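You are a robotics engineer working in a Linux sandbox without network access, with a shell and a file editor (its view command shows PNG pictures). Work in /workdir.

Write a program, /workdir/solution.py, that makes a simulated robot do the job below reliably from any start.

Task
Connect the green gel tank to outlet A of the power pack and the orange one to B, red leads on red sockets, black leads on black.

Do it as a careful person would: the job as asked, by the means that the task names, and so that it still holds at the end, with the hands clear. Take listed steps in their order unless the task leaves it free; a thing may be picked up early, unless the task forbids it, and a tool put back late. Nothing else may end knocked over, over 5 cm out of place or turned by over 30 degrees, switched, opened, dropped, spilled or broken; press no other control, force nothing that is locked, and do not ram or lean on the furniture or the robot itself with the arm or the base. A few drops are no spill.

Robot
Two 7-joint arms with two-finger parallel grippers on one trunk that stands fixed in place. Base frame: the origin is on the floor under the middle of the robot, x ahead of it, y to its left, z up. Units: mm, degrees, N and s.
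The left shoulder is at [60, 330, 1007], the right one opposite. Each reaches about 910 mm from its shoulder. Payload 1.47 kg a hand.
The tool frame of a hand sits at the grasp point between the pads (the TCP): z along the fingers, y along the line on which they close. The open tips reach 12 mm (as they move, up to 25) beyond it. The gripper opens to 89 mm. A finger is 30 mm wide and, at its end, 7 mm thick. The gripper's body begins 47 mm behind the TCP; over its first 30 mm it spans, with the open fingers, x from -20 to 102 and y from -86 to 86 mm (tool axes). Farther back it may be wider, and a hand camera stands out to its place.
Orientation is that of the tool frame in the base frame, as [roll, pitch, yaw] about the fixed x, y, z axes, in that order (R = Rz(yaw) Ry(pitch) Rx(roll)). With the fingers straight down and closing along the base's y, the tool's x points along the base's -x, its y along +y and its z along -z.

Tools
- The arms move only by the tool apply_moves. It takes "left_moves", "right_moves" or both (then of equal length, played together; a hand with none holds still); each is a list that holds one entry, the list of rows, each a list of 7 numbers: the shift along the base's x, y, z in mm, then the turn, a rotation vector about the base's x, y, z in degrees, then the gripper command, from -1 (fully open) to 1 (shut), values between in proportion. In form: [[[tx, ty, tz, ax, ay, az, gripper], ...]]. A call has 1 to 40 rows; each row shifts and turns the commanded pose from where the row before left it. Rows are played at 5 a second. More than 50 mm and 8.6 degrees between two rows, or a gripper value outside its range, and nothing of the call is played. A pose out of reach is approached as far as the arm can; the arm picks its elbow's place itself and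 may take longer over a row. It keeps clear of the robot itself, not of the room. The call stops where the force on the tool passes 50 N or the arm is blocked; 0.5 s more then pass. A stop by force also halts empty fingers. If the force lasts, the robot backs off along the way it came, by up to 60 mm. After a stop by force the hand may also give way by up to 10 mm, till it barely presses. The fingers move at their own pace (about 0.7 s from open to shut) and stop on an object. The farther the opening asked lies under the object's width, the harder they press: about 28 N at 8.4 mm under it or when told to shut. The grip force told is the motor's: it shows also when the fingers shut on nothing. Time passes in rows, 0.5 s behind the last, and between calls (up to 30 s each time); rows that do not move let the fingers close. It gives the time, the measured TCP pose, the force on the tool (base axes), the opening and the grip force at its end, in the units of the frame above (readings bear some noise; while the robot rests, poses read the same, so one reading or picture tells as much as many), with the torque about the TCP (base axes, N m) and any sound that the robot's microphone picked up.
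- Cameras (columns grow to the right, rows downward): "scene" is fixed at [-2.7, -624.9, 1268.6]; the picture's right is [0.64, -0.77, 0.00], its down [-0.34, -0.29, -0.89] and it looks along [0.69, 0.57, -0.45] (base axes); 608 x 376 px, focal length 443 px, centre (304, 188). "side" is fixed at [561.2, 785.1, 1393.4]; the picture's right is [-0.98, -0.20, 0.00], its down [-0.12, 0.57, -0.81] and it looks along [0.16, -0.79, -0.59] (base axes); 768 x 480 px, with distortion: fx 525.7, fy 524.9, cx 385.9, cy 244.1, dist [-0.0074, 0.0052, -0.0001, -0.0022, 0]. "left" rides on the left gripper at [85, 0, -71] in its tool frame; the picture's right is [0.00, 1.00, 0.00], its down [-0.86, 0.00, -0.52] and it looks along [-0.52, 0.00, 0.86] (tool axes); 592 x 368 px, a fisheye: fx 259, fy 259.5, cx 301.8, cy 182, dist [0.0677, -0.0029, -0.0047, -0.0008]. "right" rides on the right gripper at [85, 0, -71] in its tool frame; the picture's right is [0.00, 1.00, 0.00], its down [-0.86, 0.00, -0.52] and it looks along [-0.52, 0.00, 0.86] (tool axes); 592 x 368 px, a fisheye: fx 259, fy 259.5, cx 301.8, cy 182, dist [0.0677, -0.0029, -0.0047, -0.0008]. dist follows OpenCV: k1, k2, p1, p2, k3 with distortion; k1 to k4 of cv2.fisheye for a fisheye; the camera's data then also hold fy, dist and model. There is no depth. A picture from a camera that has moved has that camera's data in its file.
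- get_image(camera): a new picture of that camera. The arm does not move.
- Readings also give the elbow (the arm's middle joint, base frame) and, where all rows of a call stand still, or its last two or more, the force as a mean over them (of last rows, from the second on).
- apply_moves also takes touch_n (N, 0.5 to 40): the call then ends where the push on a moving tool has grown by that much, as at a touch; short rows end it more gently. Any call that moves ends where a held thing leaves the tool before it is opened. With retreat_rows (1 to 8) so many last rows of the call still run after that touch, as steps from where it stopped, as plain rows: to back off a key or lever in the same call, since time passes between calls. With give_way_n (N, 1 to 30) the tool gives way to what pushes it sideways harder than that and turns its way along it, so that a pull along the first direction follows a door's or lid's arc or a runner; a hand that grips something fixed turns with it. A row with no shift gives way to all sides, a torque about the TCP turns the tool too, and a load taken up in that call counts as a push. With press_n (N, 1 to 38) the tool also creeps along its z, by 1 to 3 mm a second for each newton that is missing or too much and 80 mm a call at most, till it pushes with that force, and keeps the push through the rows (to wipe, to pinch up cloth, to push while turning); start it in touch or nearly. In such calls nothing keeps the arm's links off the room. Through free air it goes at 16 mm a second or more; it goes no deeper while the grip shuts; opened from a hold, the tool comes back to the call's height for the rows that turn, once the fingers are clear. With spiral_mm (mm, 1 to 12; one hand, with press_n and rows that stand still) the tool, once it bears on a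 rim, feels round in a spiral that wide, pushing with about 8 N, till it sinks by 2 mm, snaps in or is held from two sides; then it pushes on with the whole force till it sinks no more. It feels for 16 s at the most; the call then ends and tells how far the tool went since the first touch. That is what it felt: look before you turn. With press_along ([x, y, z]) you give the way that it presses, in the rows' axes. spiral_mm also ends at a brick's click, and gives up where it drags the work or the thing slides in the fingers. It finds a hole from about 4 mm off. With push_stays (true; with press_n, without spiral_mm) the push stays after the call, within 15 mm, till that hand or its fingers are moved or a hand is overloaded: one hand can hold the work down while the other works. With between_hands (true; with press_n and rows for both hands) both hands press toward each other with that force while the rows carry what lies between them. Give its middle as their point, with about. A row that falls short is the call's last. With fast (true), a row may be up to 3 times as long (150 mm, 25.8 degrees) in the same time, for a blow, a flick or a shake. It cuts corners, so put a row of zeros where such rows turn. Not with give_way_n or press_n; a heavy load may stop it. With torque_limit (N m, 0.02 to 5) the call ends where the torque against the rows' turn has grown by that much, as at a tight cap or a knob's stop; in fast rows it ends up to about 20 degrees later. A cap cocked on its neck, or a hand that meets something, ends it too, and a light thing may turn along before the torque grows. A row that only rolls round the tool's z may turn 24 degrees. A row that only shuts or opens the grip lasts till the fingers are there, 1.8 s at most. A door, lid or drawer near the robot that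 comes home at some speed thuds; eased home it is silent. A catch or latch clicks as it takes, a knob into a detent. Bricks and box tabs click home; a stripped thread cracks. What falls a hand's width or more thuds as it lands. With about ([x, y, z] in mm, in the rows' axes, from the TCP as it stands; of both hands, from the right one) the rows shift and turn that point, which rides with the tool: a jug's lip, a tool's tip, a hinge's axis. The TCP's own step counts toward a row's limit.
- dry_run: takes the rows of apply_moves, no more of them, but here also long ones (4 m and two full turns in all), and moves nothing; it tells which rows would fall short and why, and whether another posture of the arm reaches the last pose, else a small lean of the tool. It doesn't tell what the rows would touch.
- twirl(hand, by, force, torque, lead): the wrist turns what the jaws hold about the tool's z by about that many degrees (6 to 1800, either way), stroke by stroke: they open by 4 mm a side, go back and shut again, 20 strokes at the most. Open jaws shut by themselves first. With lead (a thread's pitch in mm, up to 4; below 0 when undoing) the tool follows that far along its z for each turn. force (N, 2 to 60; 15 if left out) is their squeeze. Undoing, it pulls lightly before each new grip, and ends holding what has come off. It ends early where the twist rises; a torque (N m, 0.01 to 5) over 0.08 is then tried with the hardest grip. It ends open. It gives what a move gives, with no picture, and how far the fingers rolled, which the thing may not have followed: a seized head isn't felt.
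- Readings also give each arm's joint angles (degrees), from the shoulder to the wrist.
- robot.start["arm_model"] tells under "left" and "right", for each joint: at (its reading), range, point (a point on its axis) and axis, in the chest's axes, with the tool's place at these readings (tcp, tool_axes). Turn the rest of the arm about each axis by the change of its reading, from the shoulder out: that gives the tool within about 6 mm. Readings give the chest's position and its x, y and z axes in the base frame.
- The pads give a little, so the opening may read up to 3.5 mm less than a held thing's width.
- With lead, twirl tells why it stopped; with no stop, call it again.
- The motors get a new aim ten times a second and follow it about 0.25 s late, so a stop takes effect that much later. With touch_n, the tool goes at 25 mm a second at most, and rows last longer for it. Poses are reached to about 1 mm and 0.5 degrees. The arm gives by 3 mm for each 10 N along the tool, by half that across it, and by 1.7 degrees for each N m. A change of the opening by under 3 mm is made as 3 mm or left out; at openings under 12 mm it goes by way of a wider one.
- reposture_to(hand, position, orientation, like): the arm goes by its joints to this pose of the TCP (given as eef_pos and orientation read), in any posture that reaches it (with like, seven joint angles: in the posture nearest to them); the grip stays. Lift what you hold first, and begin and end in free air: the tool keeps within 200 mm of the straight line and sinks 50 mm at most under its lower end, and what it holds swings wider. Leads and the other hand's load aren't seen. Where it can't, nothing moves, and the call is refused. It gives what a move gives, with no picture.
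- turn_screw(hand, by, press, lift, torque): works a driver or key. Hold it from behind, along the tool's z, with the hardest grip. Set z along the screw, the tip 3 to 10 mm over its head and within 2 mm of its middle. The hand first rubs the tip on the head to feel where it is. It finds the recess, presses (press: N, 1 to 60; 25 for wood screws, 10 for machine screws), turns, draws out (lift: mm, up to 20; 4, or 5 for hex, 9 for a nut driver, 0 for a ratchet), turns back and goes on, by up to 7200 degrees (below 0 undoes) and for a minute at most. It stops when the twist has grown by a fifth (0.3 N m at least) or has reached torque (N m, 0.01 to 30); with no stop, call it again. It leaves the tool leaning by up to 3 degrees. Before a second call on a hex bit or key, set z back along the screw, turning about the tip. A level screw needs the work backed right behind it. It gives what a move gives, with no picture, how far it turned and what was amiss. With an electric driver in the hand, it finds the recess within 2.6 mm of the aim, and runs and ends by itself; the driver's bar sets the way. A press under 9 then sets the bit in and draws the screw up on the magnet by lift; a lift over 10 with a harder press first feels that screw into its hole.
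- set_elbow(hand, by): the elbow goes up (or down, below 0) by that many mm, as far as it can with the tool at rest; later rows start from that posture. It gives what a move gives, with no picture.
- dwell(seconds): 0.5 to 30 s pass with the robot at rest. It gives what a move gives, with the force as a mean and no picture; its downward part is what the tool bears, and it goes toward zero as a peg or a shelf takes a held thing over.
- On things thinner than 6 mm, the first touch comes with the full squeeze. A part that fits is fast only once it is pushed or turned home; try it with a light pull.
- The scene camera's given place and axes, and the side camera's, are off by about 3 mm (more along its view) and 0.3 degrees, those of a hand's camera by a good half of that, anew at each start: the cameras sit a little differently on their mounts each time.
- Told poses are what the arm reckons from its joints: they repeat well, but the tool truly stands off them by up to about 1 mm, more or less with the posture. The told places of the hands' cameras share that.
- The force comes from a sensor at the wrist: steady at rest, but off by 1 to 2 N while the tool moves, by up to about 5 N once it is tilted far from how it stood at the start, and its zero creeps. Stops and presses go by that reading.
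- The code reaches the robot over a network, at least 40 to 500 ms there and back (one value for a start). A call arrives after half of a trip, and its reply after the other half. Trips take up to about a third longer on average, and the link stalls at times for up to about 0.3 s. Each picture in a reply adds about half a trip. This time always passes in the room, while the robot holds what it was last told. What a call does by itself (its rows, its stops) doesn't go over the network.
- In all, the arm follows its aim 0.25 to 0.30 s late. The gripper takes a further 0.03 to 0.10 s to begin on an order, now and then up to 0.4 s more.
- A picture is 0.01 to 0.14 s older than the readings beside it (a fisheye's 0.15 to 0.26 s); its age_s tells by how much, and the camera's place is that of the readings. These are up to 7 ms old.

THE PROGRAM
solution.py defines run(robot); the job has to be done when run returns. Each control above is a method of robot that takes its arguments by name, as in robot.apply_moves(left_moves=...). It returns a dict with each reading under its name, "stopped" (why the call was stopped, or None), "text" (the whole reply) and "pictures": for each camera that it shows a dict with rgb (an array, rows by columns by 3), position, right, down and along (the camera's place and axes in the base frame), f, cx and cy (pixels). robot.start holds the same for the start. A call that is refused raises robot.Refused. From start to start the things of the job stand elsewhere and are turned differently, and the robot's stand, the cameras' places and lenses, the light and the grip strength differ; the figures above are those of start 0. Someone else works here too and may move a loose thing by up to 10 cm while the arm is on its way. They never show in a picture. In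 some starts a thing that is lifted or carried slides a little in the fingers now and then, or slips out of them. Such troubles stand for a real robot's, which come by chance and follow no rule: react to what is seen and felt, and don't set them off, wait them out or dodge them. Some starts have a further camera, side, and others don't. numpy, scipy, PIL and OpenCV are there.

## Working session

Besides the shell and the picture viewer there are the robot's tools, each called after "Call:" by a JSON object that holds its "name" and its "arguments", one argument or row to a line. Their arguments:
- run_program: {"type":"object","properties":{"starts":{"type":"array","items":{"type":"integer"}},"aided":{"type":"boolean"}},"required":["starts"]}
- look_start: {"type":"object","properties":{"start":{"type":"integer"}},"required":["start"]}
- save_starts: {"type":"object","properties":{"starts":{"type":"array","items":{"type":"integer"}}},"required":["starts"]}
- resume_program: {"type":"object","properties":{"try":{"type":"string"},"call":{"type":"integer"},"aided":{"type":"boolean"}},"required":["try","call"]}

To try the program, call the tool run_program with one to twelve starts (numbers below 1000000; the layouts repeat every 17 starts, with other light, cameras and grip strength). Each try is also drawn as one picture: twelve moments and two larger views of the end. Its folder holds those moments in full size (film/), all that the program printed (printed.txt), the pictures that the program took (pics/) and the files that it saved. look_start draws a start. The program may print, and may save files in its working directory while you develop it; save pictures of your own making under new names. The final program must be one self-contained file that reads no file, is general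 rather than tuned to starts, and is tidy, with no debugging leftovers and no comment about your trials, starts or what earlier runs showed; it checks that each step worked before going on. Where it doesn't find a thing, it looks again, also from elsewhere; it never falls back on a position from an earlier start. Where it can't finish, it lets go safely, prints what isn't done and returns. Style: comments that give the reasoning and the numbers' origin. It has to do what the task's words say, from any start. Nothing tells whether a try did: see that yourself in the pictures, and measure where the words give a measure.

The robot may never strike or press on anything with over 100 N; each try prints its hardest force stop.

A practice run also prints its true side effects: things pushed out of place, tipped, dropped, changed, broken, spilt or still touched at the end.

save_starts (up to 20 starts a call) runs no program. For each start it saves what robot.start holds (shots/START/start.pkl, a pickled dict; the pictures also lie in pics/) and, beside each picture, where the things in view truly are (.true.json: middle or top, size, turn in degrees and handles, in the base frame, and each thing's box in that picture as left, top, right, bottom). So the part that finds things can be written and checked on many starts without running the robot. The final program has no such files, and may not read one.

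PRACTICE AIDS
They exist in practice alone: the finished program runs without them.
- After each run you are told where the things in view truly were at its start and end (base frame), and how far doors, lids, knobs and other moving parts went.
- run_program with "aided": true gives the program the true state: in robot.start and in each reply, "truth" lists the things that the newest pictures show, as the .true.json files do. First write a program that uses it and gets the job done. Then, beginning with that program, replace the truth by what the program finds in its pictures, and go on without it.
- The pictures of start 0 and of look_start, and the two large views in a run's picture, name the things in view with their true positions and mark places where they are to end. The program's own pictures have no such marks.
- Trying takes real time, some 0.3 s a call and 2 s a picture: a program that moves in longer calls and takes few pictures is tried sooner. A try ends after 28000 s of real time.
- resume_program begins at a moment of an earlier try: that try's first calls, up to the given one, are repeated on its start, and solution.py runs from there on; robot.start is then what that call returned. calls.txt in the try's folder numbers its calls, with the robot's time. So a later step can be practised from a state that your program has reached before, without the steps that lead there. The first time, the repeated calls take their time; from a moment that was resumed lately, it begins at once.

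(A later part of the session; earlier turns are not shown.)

View /workdir/w/ov_scene0.png

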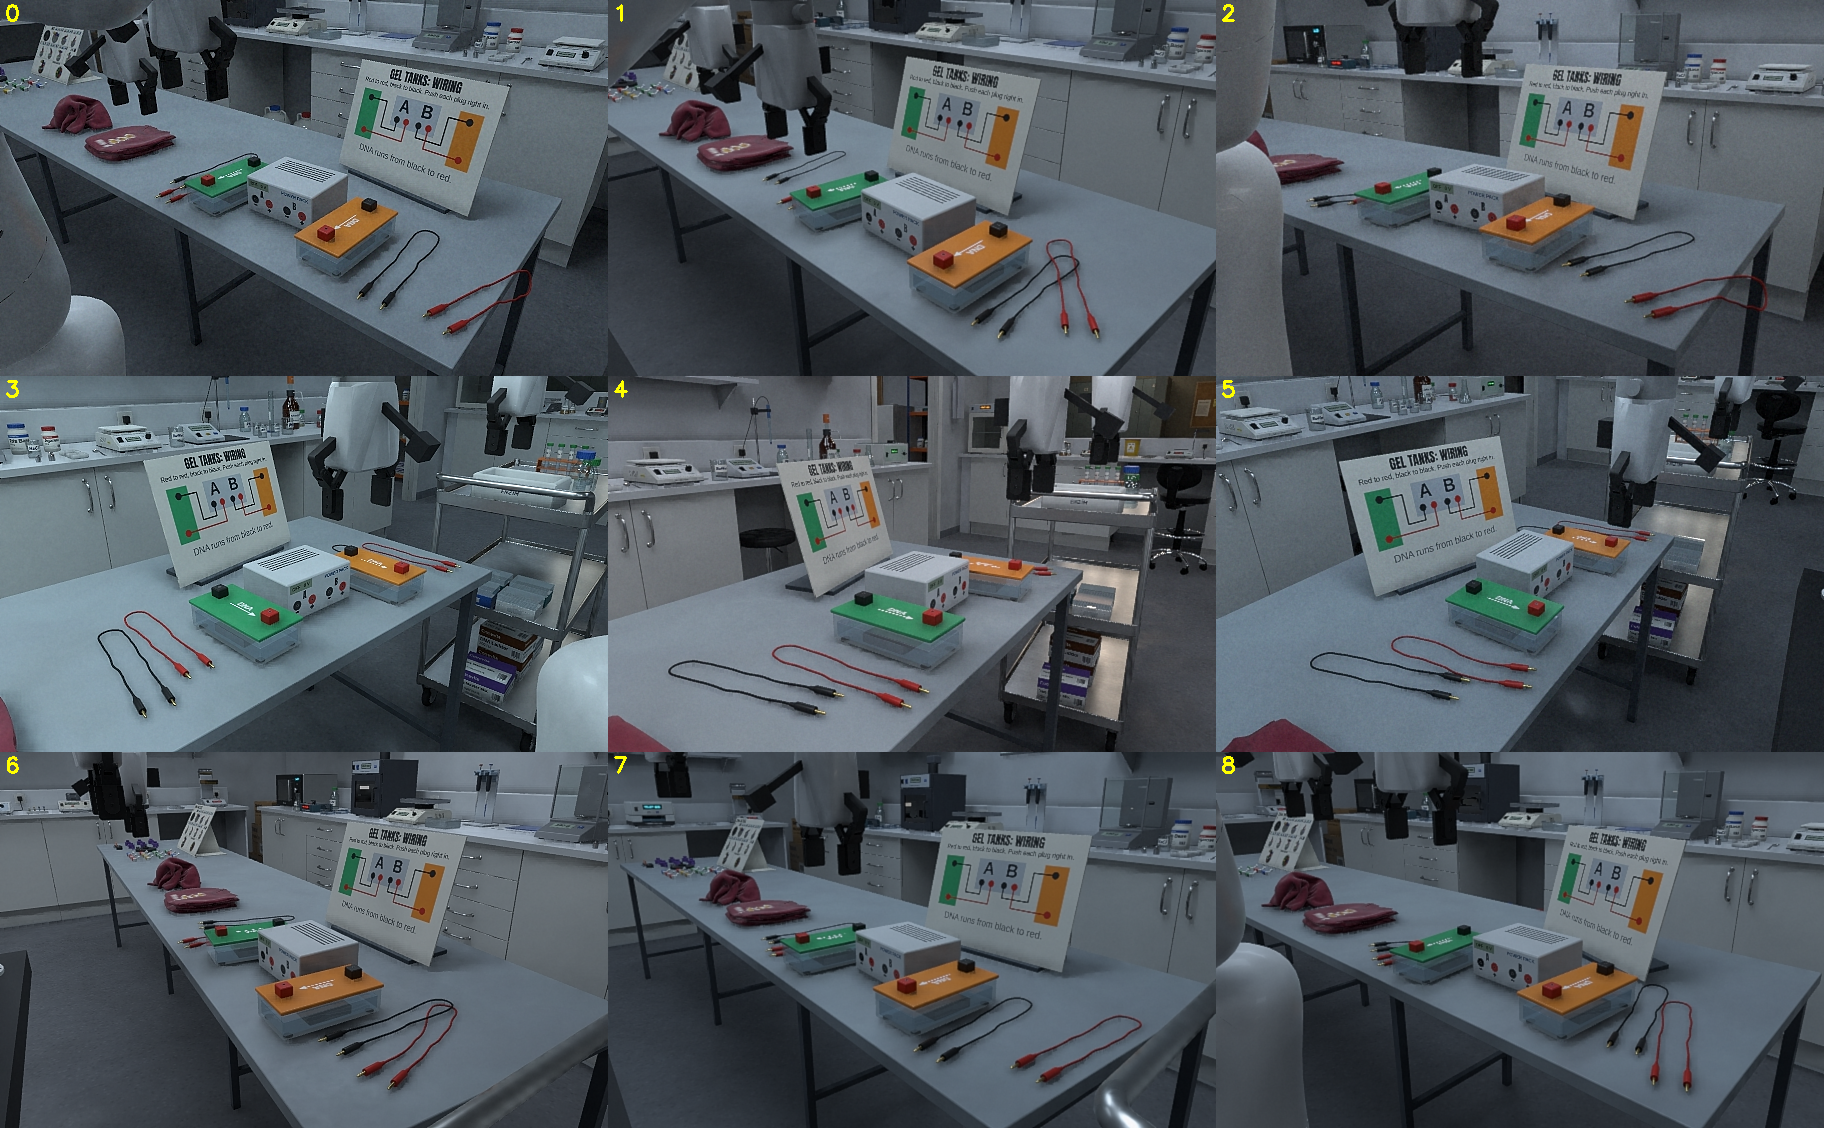

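View /workdir/w/ov_scene1.png

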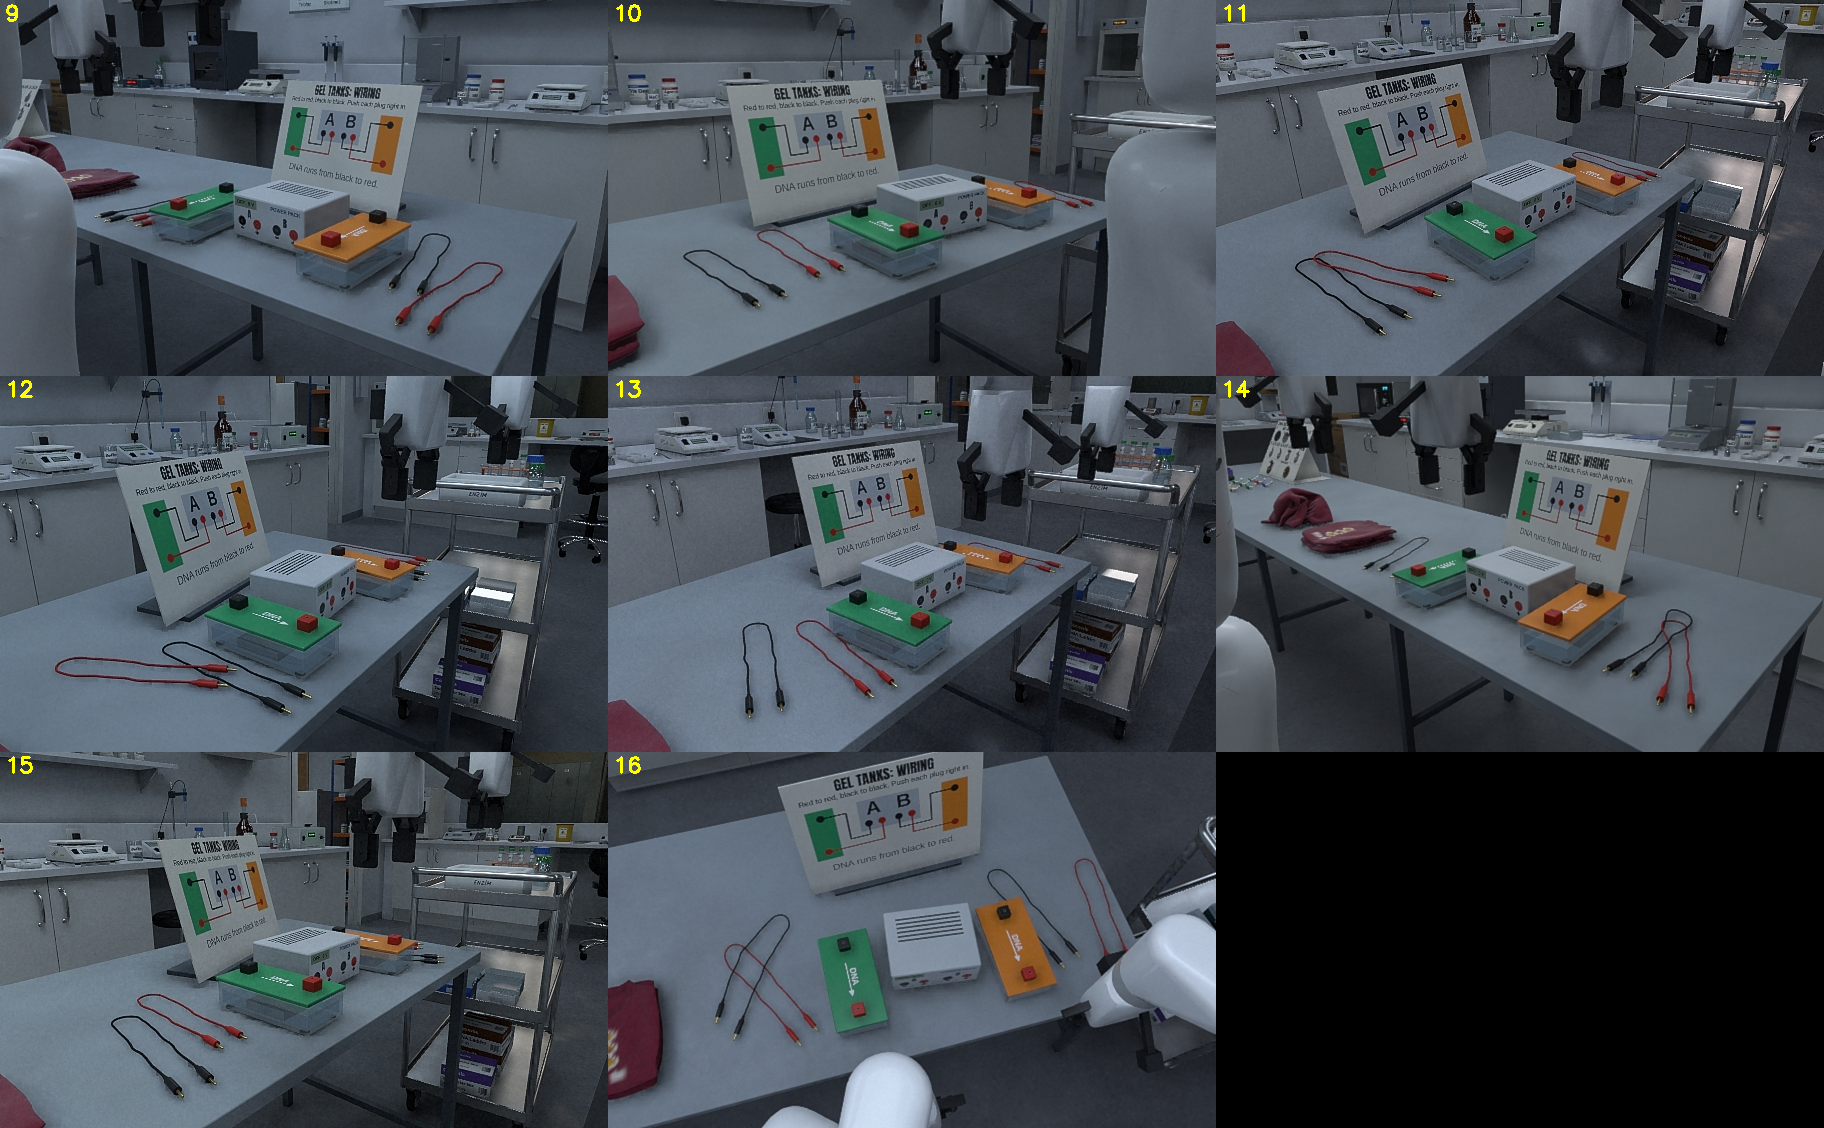

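```bash
cd /workdir; cat > w/mot.py <<'E'
import numpy as np, time, pickle
from scipy.spatial.transform import Rotation as Rot
def Rm(o): return Rot.from_euler('xyz',o,degrees=True).as_matrix()
def frame(z,x):
    z=np.array(z,float);z/=np.linalg.norm(z);x=np.array(x,float);x=x-z*(x@z);x/=np.linalg.norm(x)
    return np.column_stack([x,np.cross(z,x),z])
def rv(v): return Rot.from_rotvec(v,degrees=True).as_matrix()
class B:
    def __init__(s,robot):
        s.r=robot;s.last=robot.start;s.g={'left':-1,'right':-1};s.n=0
        for h in s.g: s.g[h]=1-2*s.last[h+'_gripper_width']/89 if s.last[h+'_gripper_force']<5 else 1
        for h in s.g: s.g[h]=float(np.clip(s.g[h],-1,1))
    def pose(s,h): return np.array(s.last[h+'_eef_pos']),Rm(s.last[h+'_orientation'])
    def rows(s,h,way,step=40,turn=8):
        p,R=s.pose(h);out=[]
        for q,Q in way:
            q=p if q is None else np.array(q,float);Q=R if Q is None else Q
            w=Rot.from_matrix(Q@R.T).as_rotvec(degrees=True)
            n=max(1,int(np.ceil(max(np.linalg.norm(q-p)/step,np.linalg.norm(w)/turn))))
            out+=[[*((q-p)/n),*(w/n),s.g[h]]]*n
            p,R=q,Q
        return [[float(x) for x in r] for r in out]
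    def play(s,h,rows,**k):
        for i in range(0,len(rows),40):
            t=time.time()
            s.last=s.r.apply_moves(**{h+'_moves':[rows[i:i+40]]},**k)
            L=s.last
            print(h,'t',L['t'],L[h+'_eef_pos'],L[h+'_orientation'],'F',L[h+'_wrist_force'],'w',L[h+'_gripper_width'],L[h+'_gripper_force'],'J',L[h+'_joint angles'],L['stopped'],list(L.get('pictures',{})),'%.1fs'%(time.time()-t))
        return s.last
    def go(s,h,*way,step=40,turn=8,**k): return s.play(h,s.rows(h,way,step,turn),**k)
    def grip(s,h,g):
        s.g[h]=g;return s.play(h,[[0,0,0,0,0,0,g]])
    def shot(s,cam,name):
        t=time.time();r=s.r.get_image(camera=cam)
        pickle.dump(r,open(name+'.pkl','wb'));print('shot',name,'%.1fs'%(time.time()-t),list(r['pictures']));return r
E
cat w/mot.py > solution.py; cat >> solution.py <<'E'
def run(robot):
    b=B(robot);print(dir(robot))
    D=[0,0,-1]
    b.go('right',([400,-300,1050],None))
    print(b.last['text'])
    print(b.last.get('truth'))
    b.go('left',([540,0,900],frame(D,[-1,0,0])))
    b.shot('left','pack1')
    b.go('left',([580,-15,790],frame(D,[-1,0,0])))
    b.shot('left','pack2')
    b.go('left',([580,-15,900],None),([600,160,860],None))
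    b.shot('left','tank1')
    b.go('left',([600,270,900],frame(D,[0,-1,0])),([600,270,860],frame(D,[1,0,0])))
    b.shot('left','plug1')
    b.go('left',([560,270,790],None))
    b.shot('left','plug2')
    b.grip('left',0.7)
    b.shot('left','plug3')
    b.shot('side','side')
    b.shot('scene','scene')
E
```

```text
(no output)
```

Call:
{"name": "run_program", "arguments": {
  "starts": [0],
  "aided": true
}}

```text
start 0: the program ran to its end; ended at 20 s after 15 calls; force stops 0; side effects: none; picture: runs/002_start0/film.png
truly, at the start (base frame, mm): red lead middle [707.0, 269.0, 743.0]; red banana plug middle [556.0, 248.0, 746.0], turned -91.0 degrees; red banana plug middle [557.0, 293.0, 746.0], turned -91.0 degrees; black lead middle [784.0, 311.0, 742.0]; black banana plug middle [630.0, 289.0, 746.0], turned -91.0 degrees; black banana plug middle [631.0, 335.0, 746.0], turned -91.0 degrees; black lead middle [717.0, -321.0, 742.0]; black banana plug middle [563.0, -309.0, 746.0], turned -86.0 degrees; black banana plug middle [566.0, -353.0, 746.0], turned -86.0 degrees; red lead middle [731.0, -494.0, 731.0]; red banana plug middle [594.0, -429.0, 746.0], turned -111.0 degrees; red banana plug middle [579.0, -471.0, 746.0], turned -110.0 degrees; electrophoresis tank middle [670.0, 157.0, 780.0], turned 178.0 degrees; gel power pack middle [719.0, -16.0, 787.0], turned -87.0 degrees
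truly, at the end (base frame, mm): red lead middle [707.0, 269.0, 743.0]; red banana plug middle [556.0, 248.0, 746.0], turned -91.0 degrees; red banana plug middle [557.0, 293.0, 746.0], turned -91.0 degrees; black lead middle [784.0, 311.0, 742.0]; black banana plug middle [630.0, 289.0, 746.0], turned -91.0 degrees; black banana plug middle [631.0, 335.0, 746.0], turned -91.0 degrees; black lead middle [717.0, -321.0, 742.0]; black banana plug middle [563.0, -309.0, 746.0], turned -86.0 degrees; black banana plug middle [566.0, -353.0, 746.0], turned -86.0 degrees; red lead middle [731.0, -494.0, 731.0]; red banana plug middle [594.0, -429.0, 746.0], turned -111.0 degrees; red banana plug middle [579.0, -471.0, 746.0], turned -110.0 degrees; electrophoresis tank middle [669.0, 154.0, 780.0], turned -179.0 degrees; gel power pack middle [719.0, -16.0, 787.0], turned -87.0 degrees; electrophoresis tank middle [662.0, -201.0, 780.0], turned 179.0 degrees; folded red t-shirt middle [699.0, 669.0, 771.0], turned -89.0 degrees
oot_top_z': [740.0, 752.0]}, {'name': 'black lead', 'centre': [717.0, -321.0, 742.0], 'corners': [[593.0, -352.0, 746.0], [822.0, -332.0, 742.0], [825.0, -297.0, 742.0], [590.0, -307.0, 746.0]], 'top_z': 746.0}, {'name': 'black banana plug', 'centre': [563.0, -309.0, 746.0], 'size': [12.0, 12.0, 58.0], 'yaw': -86.0, 'tilt': 90, 'foot_top_z': [740.0, 752.0]}, {'name': 'black banana plug', 'centre': [566.0, -353.0, 746.0], 'size': [12.0, 12.0, 58.0], 'yaw': -86.0, 'tilt': 90, 'foot_top_z': [740.0, 752.0]}, {'name': 'red lead', 'centre': [731.0, -494.0, 731.0], 'corners': [[839.0, -526.0, 703.0], [840.0, -519.0, 720.0], [619.0, -438.0, 746.0], [604.0, -480.0, 746.0]], 'top_z': 746.0}, {'name': 'red banana plug', 'centre': [594.0, -429.0, 746.0], 'size':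 [12.0, 12.0, 58.0], 'yaw': -111.0, 'tilt': 90, 'foot_top_z': [738.0, 753.0]}, {'name': 'red banana plug', 'centre': [579.0, -471.0, 746.0], 'size': [12.0, 12.0, 58.0], 'yaw': -110.0, 'tilt': 90, 'foot_top_z': [738.0, 753.0]}, {'name': 'electrophoresis tank', 'centre': [670.0, 157.0, 780.0], 'size': [216.0, 110.0, 81.0], 'yaw': 178.0, 'tilt': 0, 'foot_top_z': [740.0, 821.0]}, {'name': 'electrophoresis tank', 'centre': [662.0, -201.0, 780.0], 'size': [216.0, 110.0, 81.0], 'yaw': 179.0, 'tilt': 0, 'foot_top_z': [740.0, 821.0]}, {'name': 'gel power pack', 'centre': [719.0, -16.0, 787.0], 'size': [190.0, 150.0, 94.0], 'yaw': -87.0, 'tilt': 0, 'foot_top_z': [740.0, 834.0]}]
left t 4.3 [540.0, 0.2, 901.4] [180.0, 0.0, -180.0] F [0.0, 0.0, 0.0] w 88.8 0.1 J [41.7, 25.0, -8.6, 94.9, 4.1, 60.4, -148.2] None [] 1.6s
shot pack1 1.1s ['left']
left t 6.1 [579.4, -14.6, 789.3] [179.9, -0.1, -180.0] F [-0.1, 0.1, -0.3] w 88.8 0.1 J [39.7, 41.7, -7.8, 87.6, 6.7, 51.2, -150.4] None [] 1.1s
shot pack2 1.2s ['left']
left t 9.4 [600.8, 158.8, 859.7] [180.0, 0.0, 179.9] F [0.0, -0.2, 0.0] w 88.8 0.1 J [27.2, 25.3, -11.0, 102.0, 5.9, 53.2, -166.4] None [] 2.0s
shot tank1 1.0s ['left']
left t 15.4 [599.3, 270.5, 860.5] [-180.0, -0.1, 0.1] F [-0.1, 0.0, 0.0] w 88.8 0.2 J [45.7, 27.5, -44.5, 107.8, 23.5, 54.2, -9.5] None [] 3.6s
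shot plug1 1.2s ['left']
left t 17.0 [568.0, 266.9, 802.7] [178.4, -1.3, 0.4] F [6.6, -2.6, 16.9] w 89.9 2.3 J [45.5, 26.9, -40.6, 118.7, 28.3, 42.2, -12.9] None [] 1.0s
shot plug2 0.9s ['left']
left t 18.8 [560.1, 270.1, 790.2] [179.9, -0.2, 0.1] F [0.1, 0.1, -0.1] w 12.9 0.0 J [45.9, 28.0, -40.6, 119.7, 27.6, 41.4, -12.3] None [] 1.8s
shot plug3 1.0s ['left']
shot side 1.8s ['side']
shot scene 0.7s ['scene']
```

```bash
cd /workdir; ls -R runs/002_start0 | head -60; head -c 2500 runs/002_start0/printed.txt; cat runs/002_start0/calls.txt | cut -c1-200
```

```text
runs/002_start0:
calls.txt
film
film.png
pack1.pkl
pack2.pkl
pics
plug1.pkl
plug2.pkl
plug3.pkl
printed.txt
scene.pkl
side.pkl
solution.py
tank1.pkl

runs/002_start0/film:
00_0s.png
01_0s.png
02_6s.png
03_6s.png
04_6s.png
05_15s.png
06_15s.png
07_19s.png
08_19s.png
09_19s.png
10_20s.png
11_20s.png

runs/002_start0/pics:
000_left.json
000_left.png
000_right.json
000_right.png
000_scene.json
000_scene.png
000_side.json
000_side.png
003_left.json
003_left.png
006_left.json
006_left.png
008_left.json
008_left.png
011_left.json
011_left.png
013_left.json
013_left.png
015_left.json
015_left.png
016_side.json
016_side.png
017_scene.json
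017_scene.png
['Refused', '__class__', '__copy__', '__deepcopy__', '__delattr__', '__dict__', '__dir__', '__doc__', '__eq__', '__firstlineno__', '__format__', '__ge__', '__getattr__', '__getattribute__', '__getstate__', '__gt__', '__hash__', '__init__', '__init_subclass__', '__le__', '__lt__', '__module__', '__ne__', '__new__', '__reduce__', '__reduce_ex__', '__repr__', '__setattr__', '__sizeof__', '__static_attributes__', '__str__', '__subclasshook__', '__weakref__', '_answer', '_n', 'start']
right t 1.6 [399.7, -300.2, 1050.6] [179.8, 0.0, 180.0] F [0.2, 0.2, 0.1] w 88.8 0.0 J [47.4, -33.3, -32.4, 128.2, -17.1, 81.2, -157.9] None [] 1.1s
t: 1.6
left_eef_pos: [436.7, 153.8, 1035.1]
left_orientation: [180.0, 0.0, -180.0]
left_wrist_force: [0.2, 0.0, 0.0]
left_torque: [0.0, 0.01, 0.0]
left_gripper_width: 88.8
left_gripper_force: 0.1
left_joint angles: [40.0, -12.6, -13.5, 118.6, -3.0, 73.7, -152.3]
left_elbow: [57.1, 348.0, 1304.1]
right_eef_pos: [399.7, -300.2, 1050.6]
right_orientation: [179.8, 0.0, 180.0]
right_wrist_force: [0.2, 0.2, 0.1]
right_torque: [-0.01, 0.03, 0.0]
right_gripper_width: 88.8
right_gripper_force: 0.0
right_joint angles: [47.4, -33.3, -32.4, 128.2, -17.1, 81.2, -157.9]
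right_elbow: [-3.0, -440.0, 1276.0]
right joints allow a turn about the tool's z of: [360.0, -80.0]
chest position: [0.0, 0.2, 1007.0]
chest axes: [[1.0, 0.0, 0.0], [0.0, 1.0, -0.0001], [0.0, 0.0001, 1.0]]
[{'name': 'red lead', 'centre': [707.0, 269.0, 743.0], 'corners': [[802.0, 238.0, 743.0], [803.0, 292.0, 746.0], [584.0, 293.0, 746.0], [583.0, 248.0, 746.0]], 'top_z': 746.0}, {'name': 'red banana plug', 'centre': [556.0, 248.0, 746.0], 'size': [12.0, 12.0, 58.0], 'yaw': -91.0, 'tilt': 90, 'foot_top_z': [740.0, 752.0]}, {'name': 'red banana plug', 'centre': [557.0, 293.0, 746.0], 'size': [12.0, 12.0, 58.0], 'yaw': -91.0, 'tilt': 90, 'foot_top_z': [740.0, 752.0]}, {'name': 'black lead', 'centre': [784.0, 311.0, 742.0], 'corners': [[657.0, 289.0, 746.0], [895.0, 296.0, 742.0], [895.0, 328.0, 742.0], [658.0, 334.0, 746.0]], 'top_z': 746.0}, {'name': 'black banana plug', 'centre': [630.0, 289.0, 746.0], 'size': [12.0, 12.0, 58.0], 'yaw': -91.0, 'tilt': 90, 'foot_top_z': [740.0, 752.0]}, {'name': 'black banana plug', 'centre': [631.0, 335.0, 746.0], 'size': [12.0, 12.0, 58.0], 'yaw': -91.0, 'tilt': 90, 'foot_top_z': [740.0, 752.0]}, {'name': 'black lead', 'centre': [717.0, -321.0, 742.0], 'corners': [[593.0, -352.0, 746.0], [822.0, -332.0, 742.0], [825.0, -297.0, 742.0], [590.0, -307.1 1.6 s apply_moves
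2 4.3 s apply_moves
3 4.5 s get_image
4 6.1 s apply_moves
5 6.3 s get_image
6 9.4 s apply_moves
7 9.6 s get_image
8 15.4 s apply_moves
9 15.6 s get_image
10 17.0 s apply_moves
11 17.2 s get_image
12 18.8 s apply_moves
13 18.9 s get_image
14 19.2 s get_image
15 19.5 s get_image
```

```bash
cd /workdir; cat > w/mont.py <<'E'
import sys,cv2,numpy as np
def mont(files,out,cols=2,s=1.5,gain=1.0):
    ims=[]
    for f in files:
        im=cv2.imread(f) if isinstance(f,str) else f
        im=cv2.resize(im,(int(592*s),int(368*s)),interpolation=cv2.INTER_CUBIC)
        if gain!=1: im=(255*(im/255.)**(1/gain)).astype(np.uint8)
        if isinstance(f,str): cv2.putText(im,f.split('/')[-1],(5,15),0,0.5,(0,255,255),1)
        ims.append(im)
    while len(ims)%cols: ims.append(np.zeros_like(ims[0]))
    cv2.imwrite(out,np.vstack([np.hstack(ims[i:i+cols]) for i in range(0,len(ims),cols)]))
if __name__=='__main__':
    mont(sys.argv[4:],'w/m.png',int(sys.argv[1]),float(sys.argv[2]),float(sys.argv[3]))
E
python3 w/mont.py 2 1.6 1.2 runs/002_start0/pics/0{03,06,08,11,13,15}_left.png
```

```text
(no output)
```

View /workdir/w/m.png

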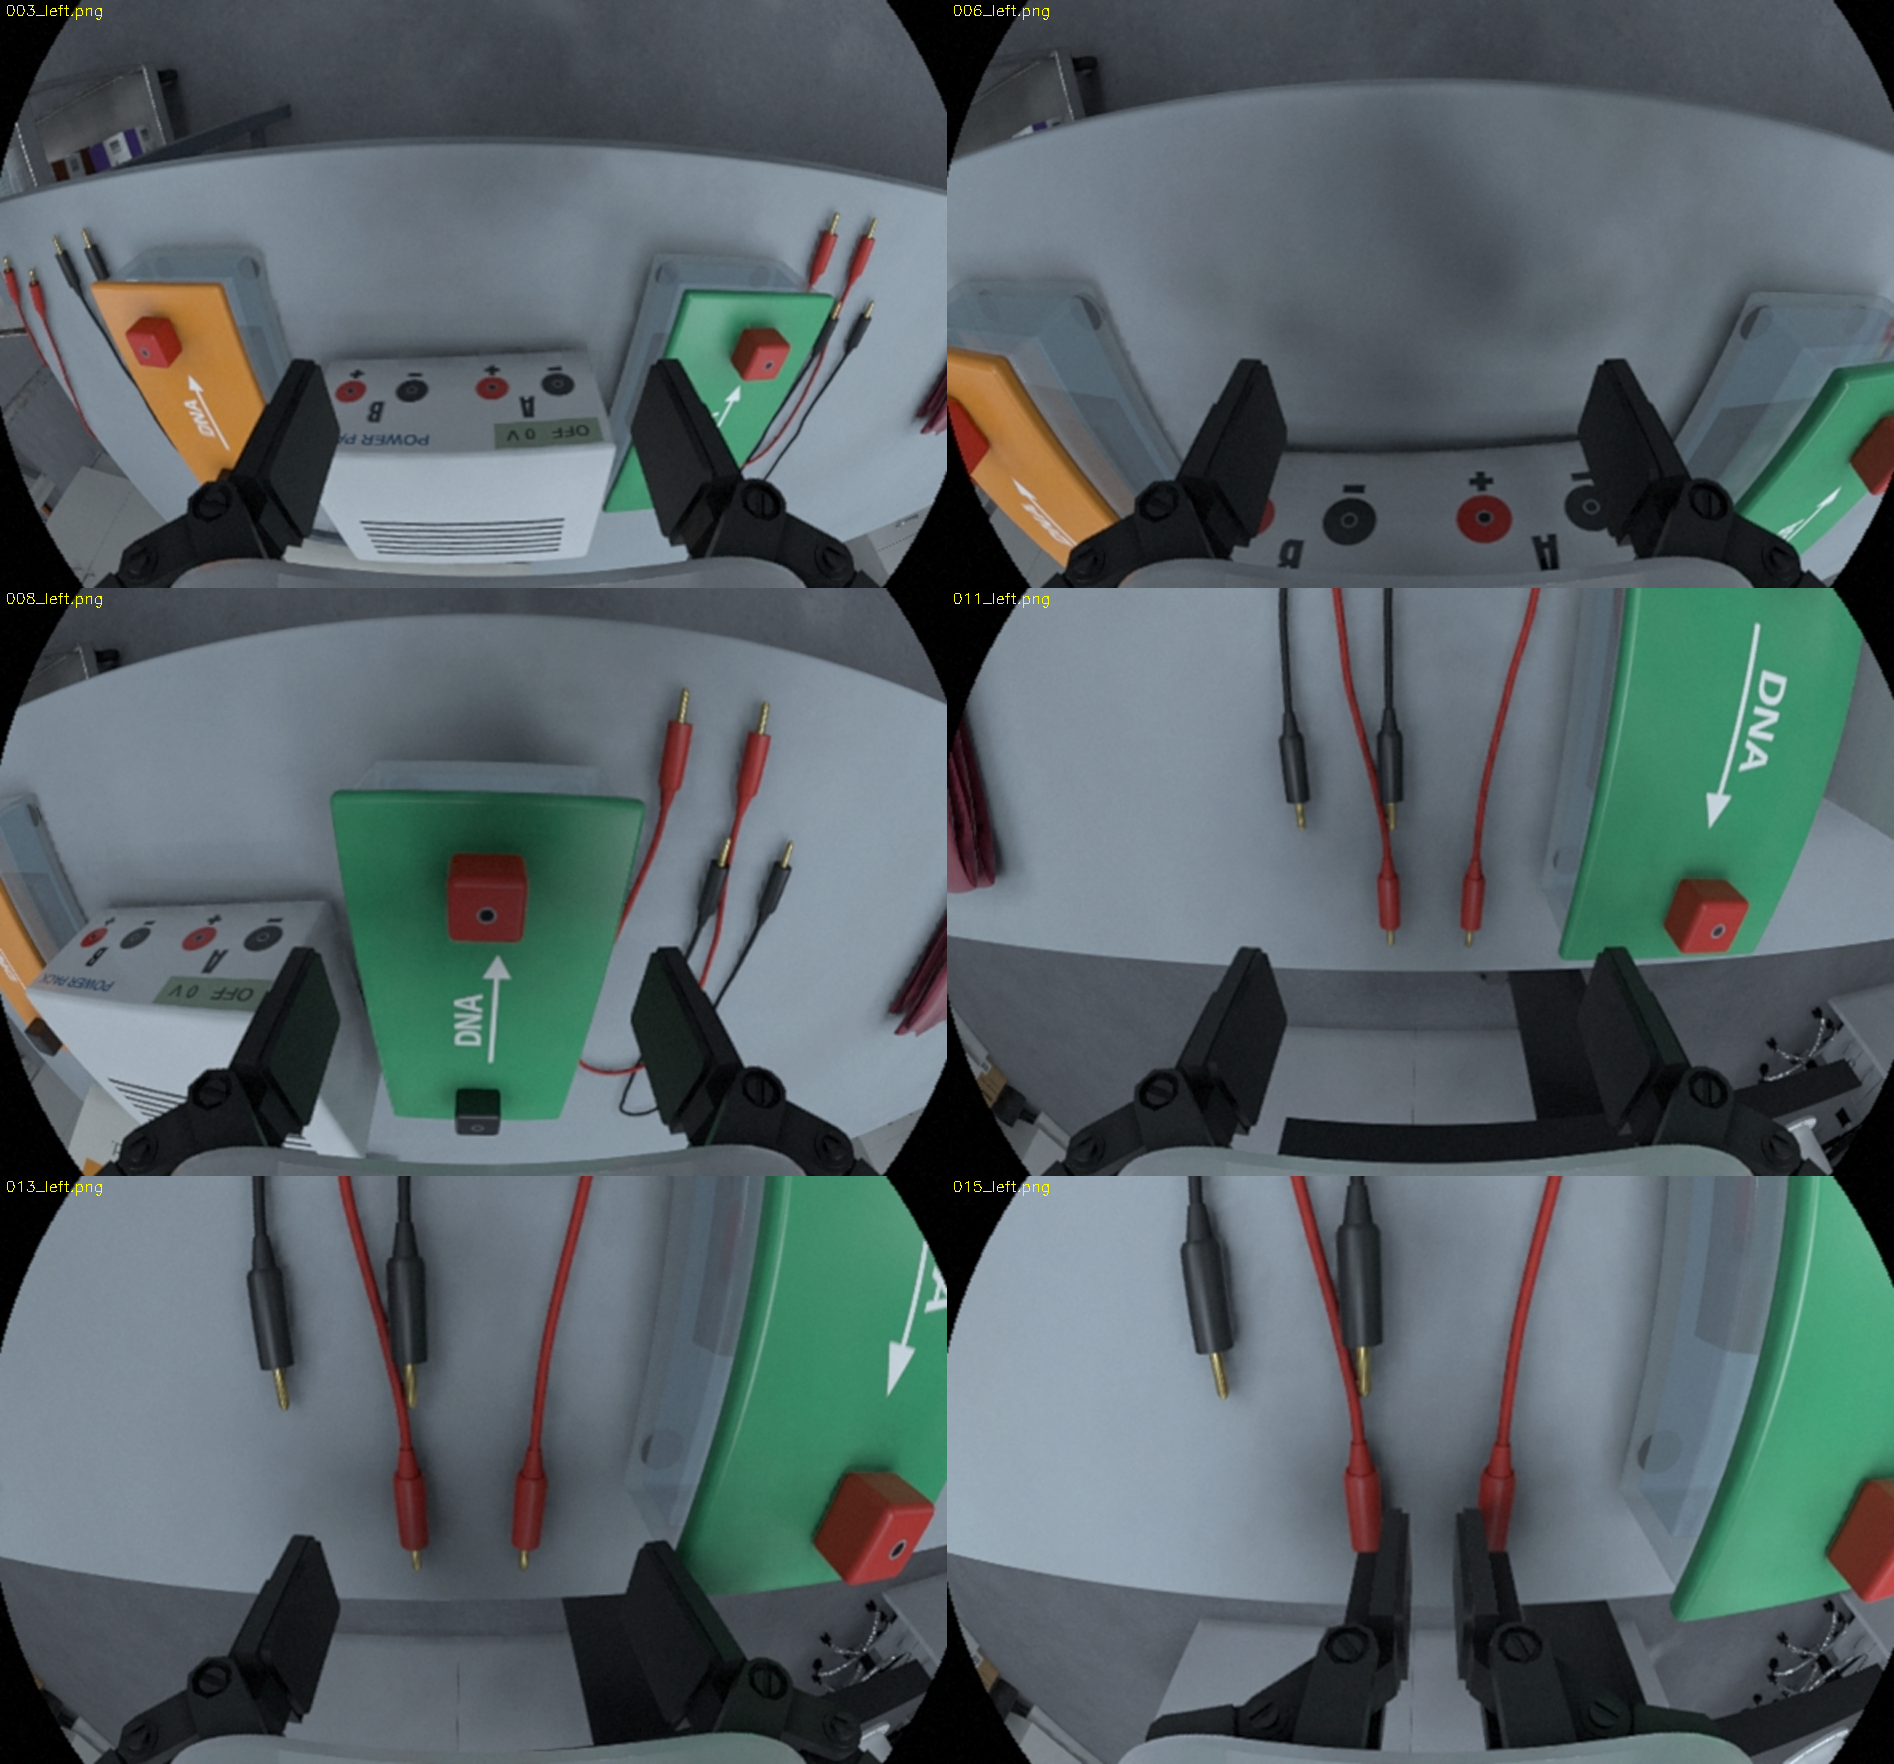

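```bash
cd /workdir; cat > w/geo.py <<'E'
import numpy as np, cv2, json, pickle
class Cam:
    def __init__(s,p):
        s.p=np.array(p['position'],float);s.R=np.column_stack([p['right'],p['down'],p['along']]).astype(float)
        u,_,v=np.linalg.svd(s.R);s.R=u@v
        s.f=np.array([p['f'],p.get('fy',p['f'])]);s.c=np.array([p['cx'],p['cy']]);s.k=np.array(p.get('dist',[0]*5),float);s.fish=p.get('model')=='fisheye'
        s.rgb=p.get('rgb')
    def px(s,P):
        q=(np.asarray(P,float)-s.p)@s.R
        if s.fish:
            r=np.hypot(q[...,0],q[...,1]);t=np.arctan2(r,q[...,2]);t2=t*t
            d=t*(1+t2*(s.k[0]+t2*(s.k[1]+t2*(s.k[2]+t2*s.k[3]))))
            return q[...,:2]*(d/np.maximum(r,1e-9))[...,None]*s.f+s.c
        return q[...,:2]/q[...,2:]*s.f+s.c
    def ray(s,uv):
        m=(np.asarray(uv,float)-s.c)/s.f
        if s.fish:
            d=np.maximum(np.linalg.norm(m,axis=-1),1e-9);t=d.copy()
            for _ in range(8):
                t2=t*t;t=d/(1+t2*(s.k[0]+t2*(s.k[1]+t2*(s.k[2]+t2*s.k[3]))))
            v=np.concatenate([m*(np.sin(t)/d)[...,None],np.cos(t)[...,None]],-1)
        else:
            v=np.concatenate([m,np.ones_like(m[...,:1])],-1);v/=np.linalg.norm(v,axis=-1,keepdims=True)
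        return v@s.R.T
    def hit(s,uv,z):
        r=s.ray(uv);return s.p+r*((z-s.p[2])/r[...,2])[...,None]
    def ortho(s,o,a,b,n,m):
        j,i=np.meshgrid(np.arange(n),np.arange(m))
        uv=s.px(np.array(o)+j[...,None]*np.array(a)+i[...,None]*np.array(b)).astype(np.float32)
        return cv2.remap(s.rgb,uv[...,0],uv[...,1],cv2.INTER_CUBIC)
def load(f):
    f=f.replace('.png','');p=json.load(open(f+'.json'));p['rgb']=cv2.imread(f+'.png')[:,:,::-1].copy();return Cam(p)
def tri(obs):
    A=np.zeros((3,3));b=np.zeros(3)
    for c,uv in obs:
        r=c.ray(uv);M=np.eye(3)-np.outer(r,r);A+=M;b+=M@c.p
    P=np.linalg.solve(A,b);return P,[np.round(c.px(P)-uv,1) for c,uv in obs]
E
cat > w/t1.py <<'E'
import sys;sys.path.insert(0,'w')
from geo import *
np.set_printoptions(precision=1,suppress=True)
C={k:load(f'runs/002_start0/pics/{k:03d}_left') for k in (3,6,8,11,13,15)}
def u(k,x,y):
    i=[3,6,8,11,13,15].index(k);return C[k],(np.array([x-947*(i%2),y-588*(i//2)])+.5)/1.6-.5
for n,o in dict(Ared=[u(3,492,387),u(6,1484,517),u(8,199,937)],Ablk=[u(3,558,383),u(6,1590,506),u(8,263,936)],Bblk=[u(3,412,390),u(6,1349,520),u(8,135,937)],Bred=[u(3,350,391),u(8,94,937)],
   tankred=[u(3,769,365),u(8,487,915),u(11,1717,931)]).items(): print(n,*tri(o))
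print(C[8].hit(u(8,477,1128)[1],821),C[8].hit(u(8,487,915)[1],821))
a=np.radians(3);n=np.array([np.cos(a),np.sin(a),0]);l=np.array([-np.sin(a),np.cos(a),0])
o=np.array([719,-16,740])-75*n+110*l+[0,0,105]
ims=[C[k].ortho(o,-l/4,[0,0,-.25],880,440) for k in (3,6)]
ims2=[C[15].ortho([680,350,746],[-.25,0,0],[0,-.25,0],880,440),C[8].ortho([780,215,802],[-.25,0,0],[0,-.25,0],880,440)]
im=np.hstack([np.vstack(ims),np.vstack(ims2)])[:,:,::-1].copy()
for x in range(0,1760,40): cv2.line(im,(x,0),(x,6),(0,255,255));cv2.line(im,(x,440),(x,446),(0,255,255))
for y in range(0,880,40): cv2.line(im,(0,y),(6,y),(0,255,255));cv2.line(im,(880,y),(886,y),(0,255,255))
cv2.imwrite('w/m.png',im)
E
python3 w/t1.py
```

```text
Ared [642.4   5.6 781.8] [array([0.2, 0.4]), array([-0. , -0.7]), array([-0.3,  0.1])]
Ablk [639.8  47.5 781.6] [array([-0.1,  0.4]), array([ 0.4, -0.9]), array([-0.2,  0.2])]
Bblk [645.6 -46.2 782. ] [array([0.1, 0.4]), array([ 0.1, -0.7]), array([-0.2,  0. ])]
Bred [649.3 -89.2 781. ] [array([-0. ,  0.2]), array([ 0. , -0.2])]
tankred [595.1 159.5 822.9] [array([-0.9,  0.9]), array([-1. ,  0.6]), array([-2.3,  1.2])]
[748.7 155.2 821. ] [596.1 160.  821. ]
```

View /workdir/w/m.png

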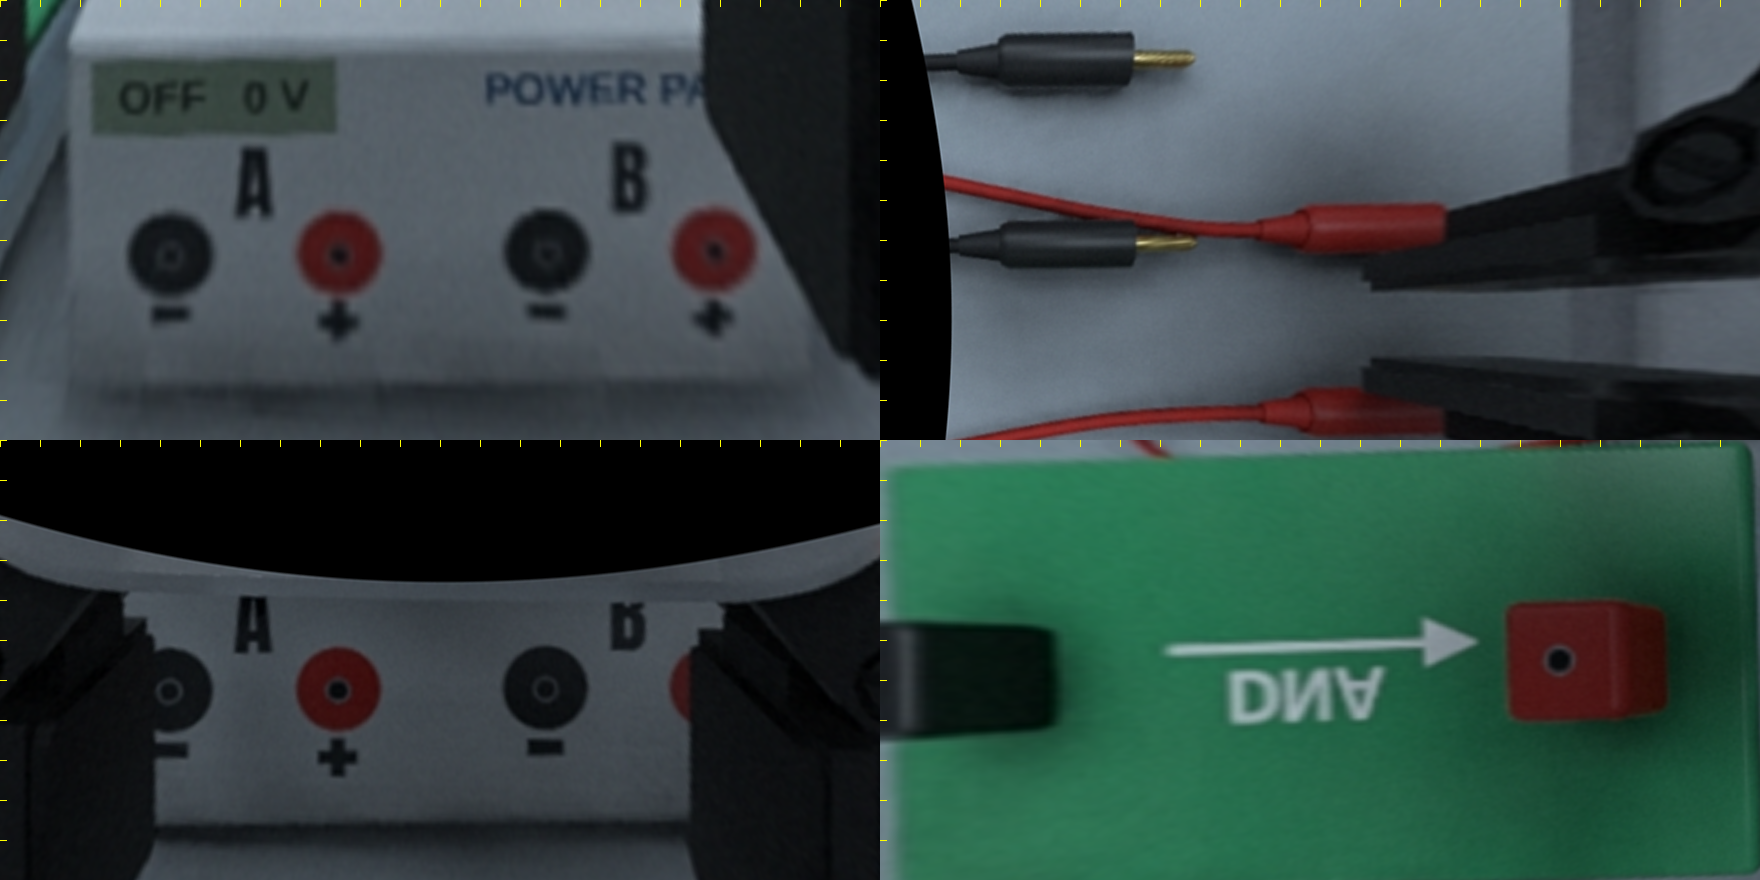

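```bash
cd /workdir
cat w/mot.py > solution.py; cat >> solution.py <<'E'
def az(d): return np.array([np.cos(np.radians(d)),np.sin(np.radians(d)),0])
def run(robot):
    b=B(robot)
    D=[0,0,-1];U=[0,0,1]
    b.g['left']=1-2*26/89
    b.go('right',([400,-300,1050],None))
    b.go('left',([600,400,900],frame(D,[0,-1,0])),([600,400,790],frame(D,[1,0,0])))
    for w in (26,12):
        b.grip('left',1-2*w/89)
        r=b.go('left',([600,400,750],None),step=2,touch_n=3);print(r['text'][:300])
        b.go('left',([600,400,772],None))
    b.grip('left',1-2*26/89)
    b.go('left',([600,400,800],None),([637,335,800],frame(D,az(-1))))
    b.shot('left','a')
    b.go('left',([637,335,768],None),step=10)
    r=b.go('left',([637,335,755],None),step=1,touch_n=3)
    p,R=b.pose('left')
    b.go('left',(p+[0,0,2],None))
    b.shot('left','b')
    b.grip('left',1)
    b.shot('left','c')
    b.go('left',([637,335,900],None),step=20)
    b.shot('left','d')
    for a in (-30,-55,-75):
        rows=b.rows('left',[(np.array([746,154,880])-18*az(a),frame(az(a),U))])
        r=robot.dry_run(left_moves=[rows]);print(a,r['text'],list(r))
    a=-55
    b.go('left',(np.array([700,250,930])-18*az(a),frame(az(a),U)),(np.array([746,154,880])-18*az(a),None))
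    print(b.last['text'])
    b.shot('left','e')
    b.shot('side','side')
    b.shot('scene','scene')
E
```

```text
(no output)
```

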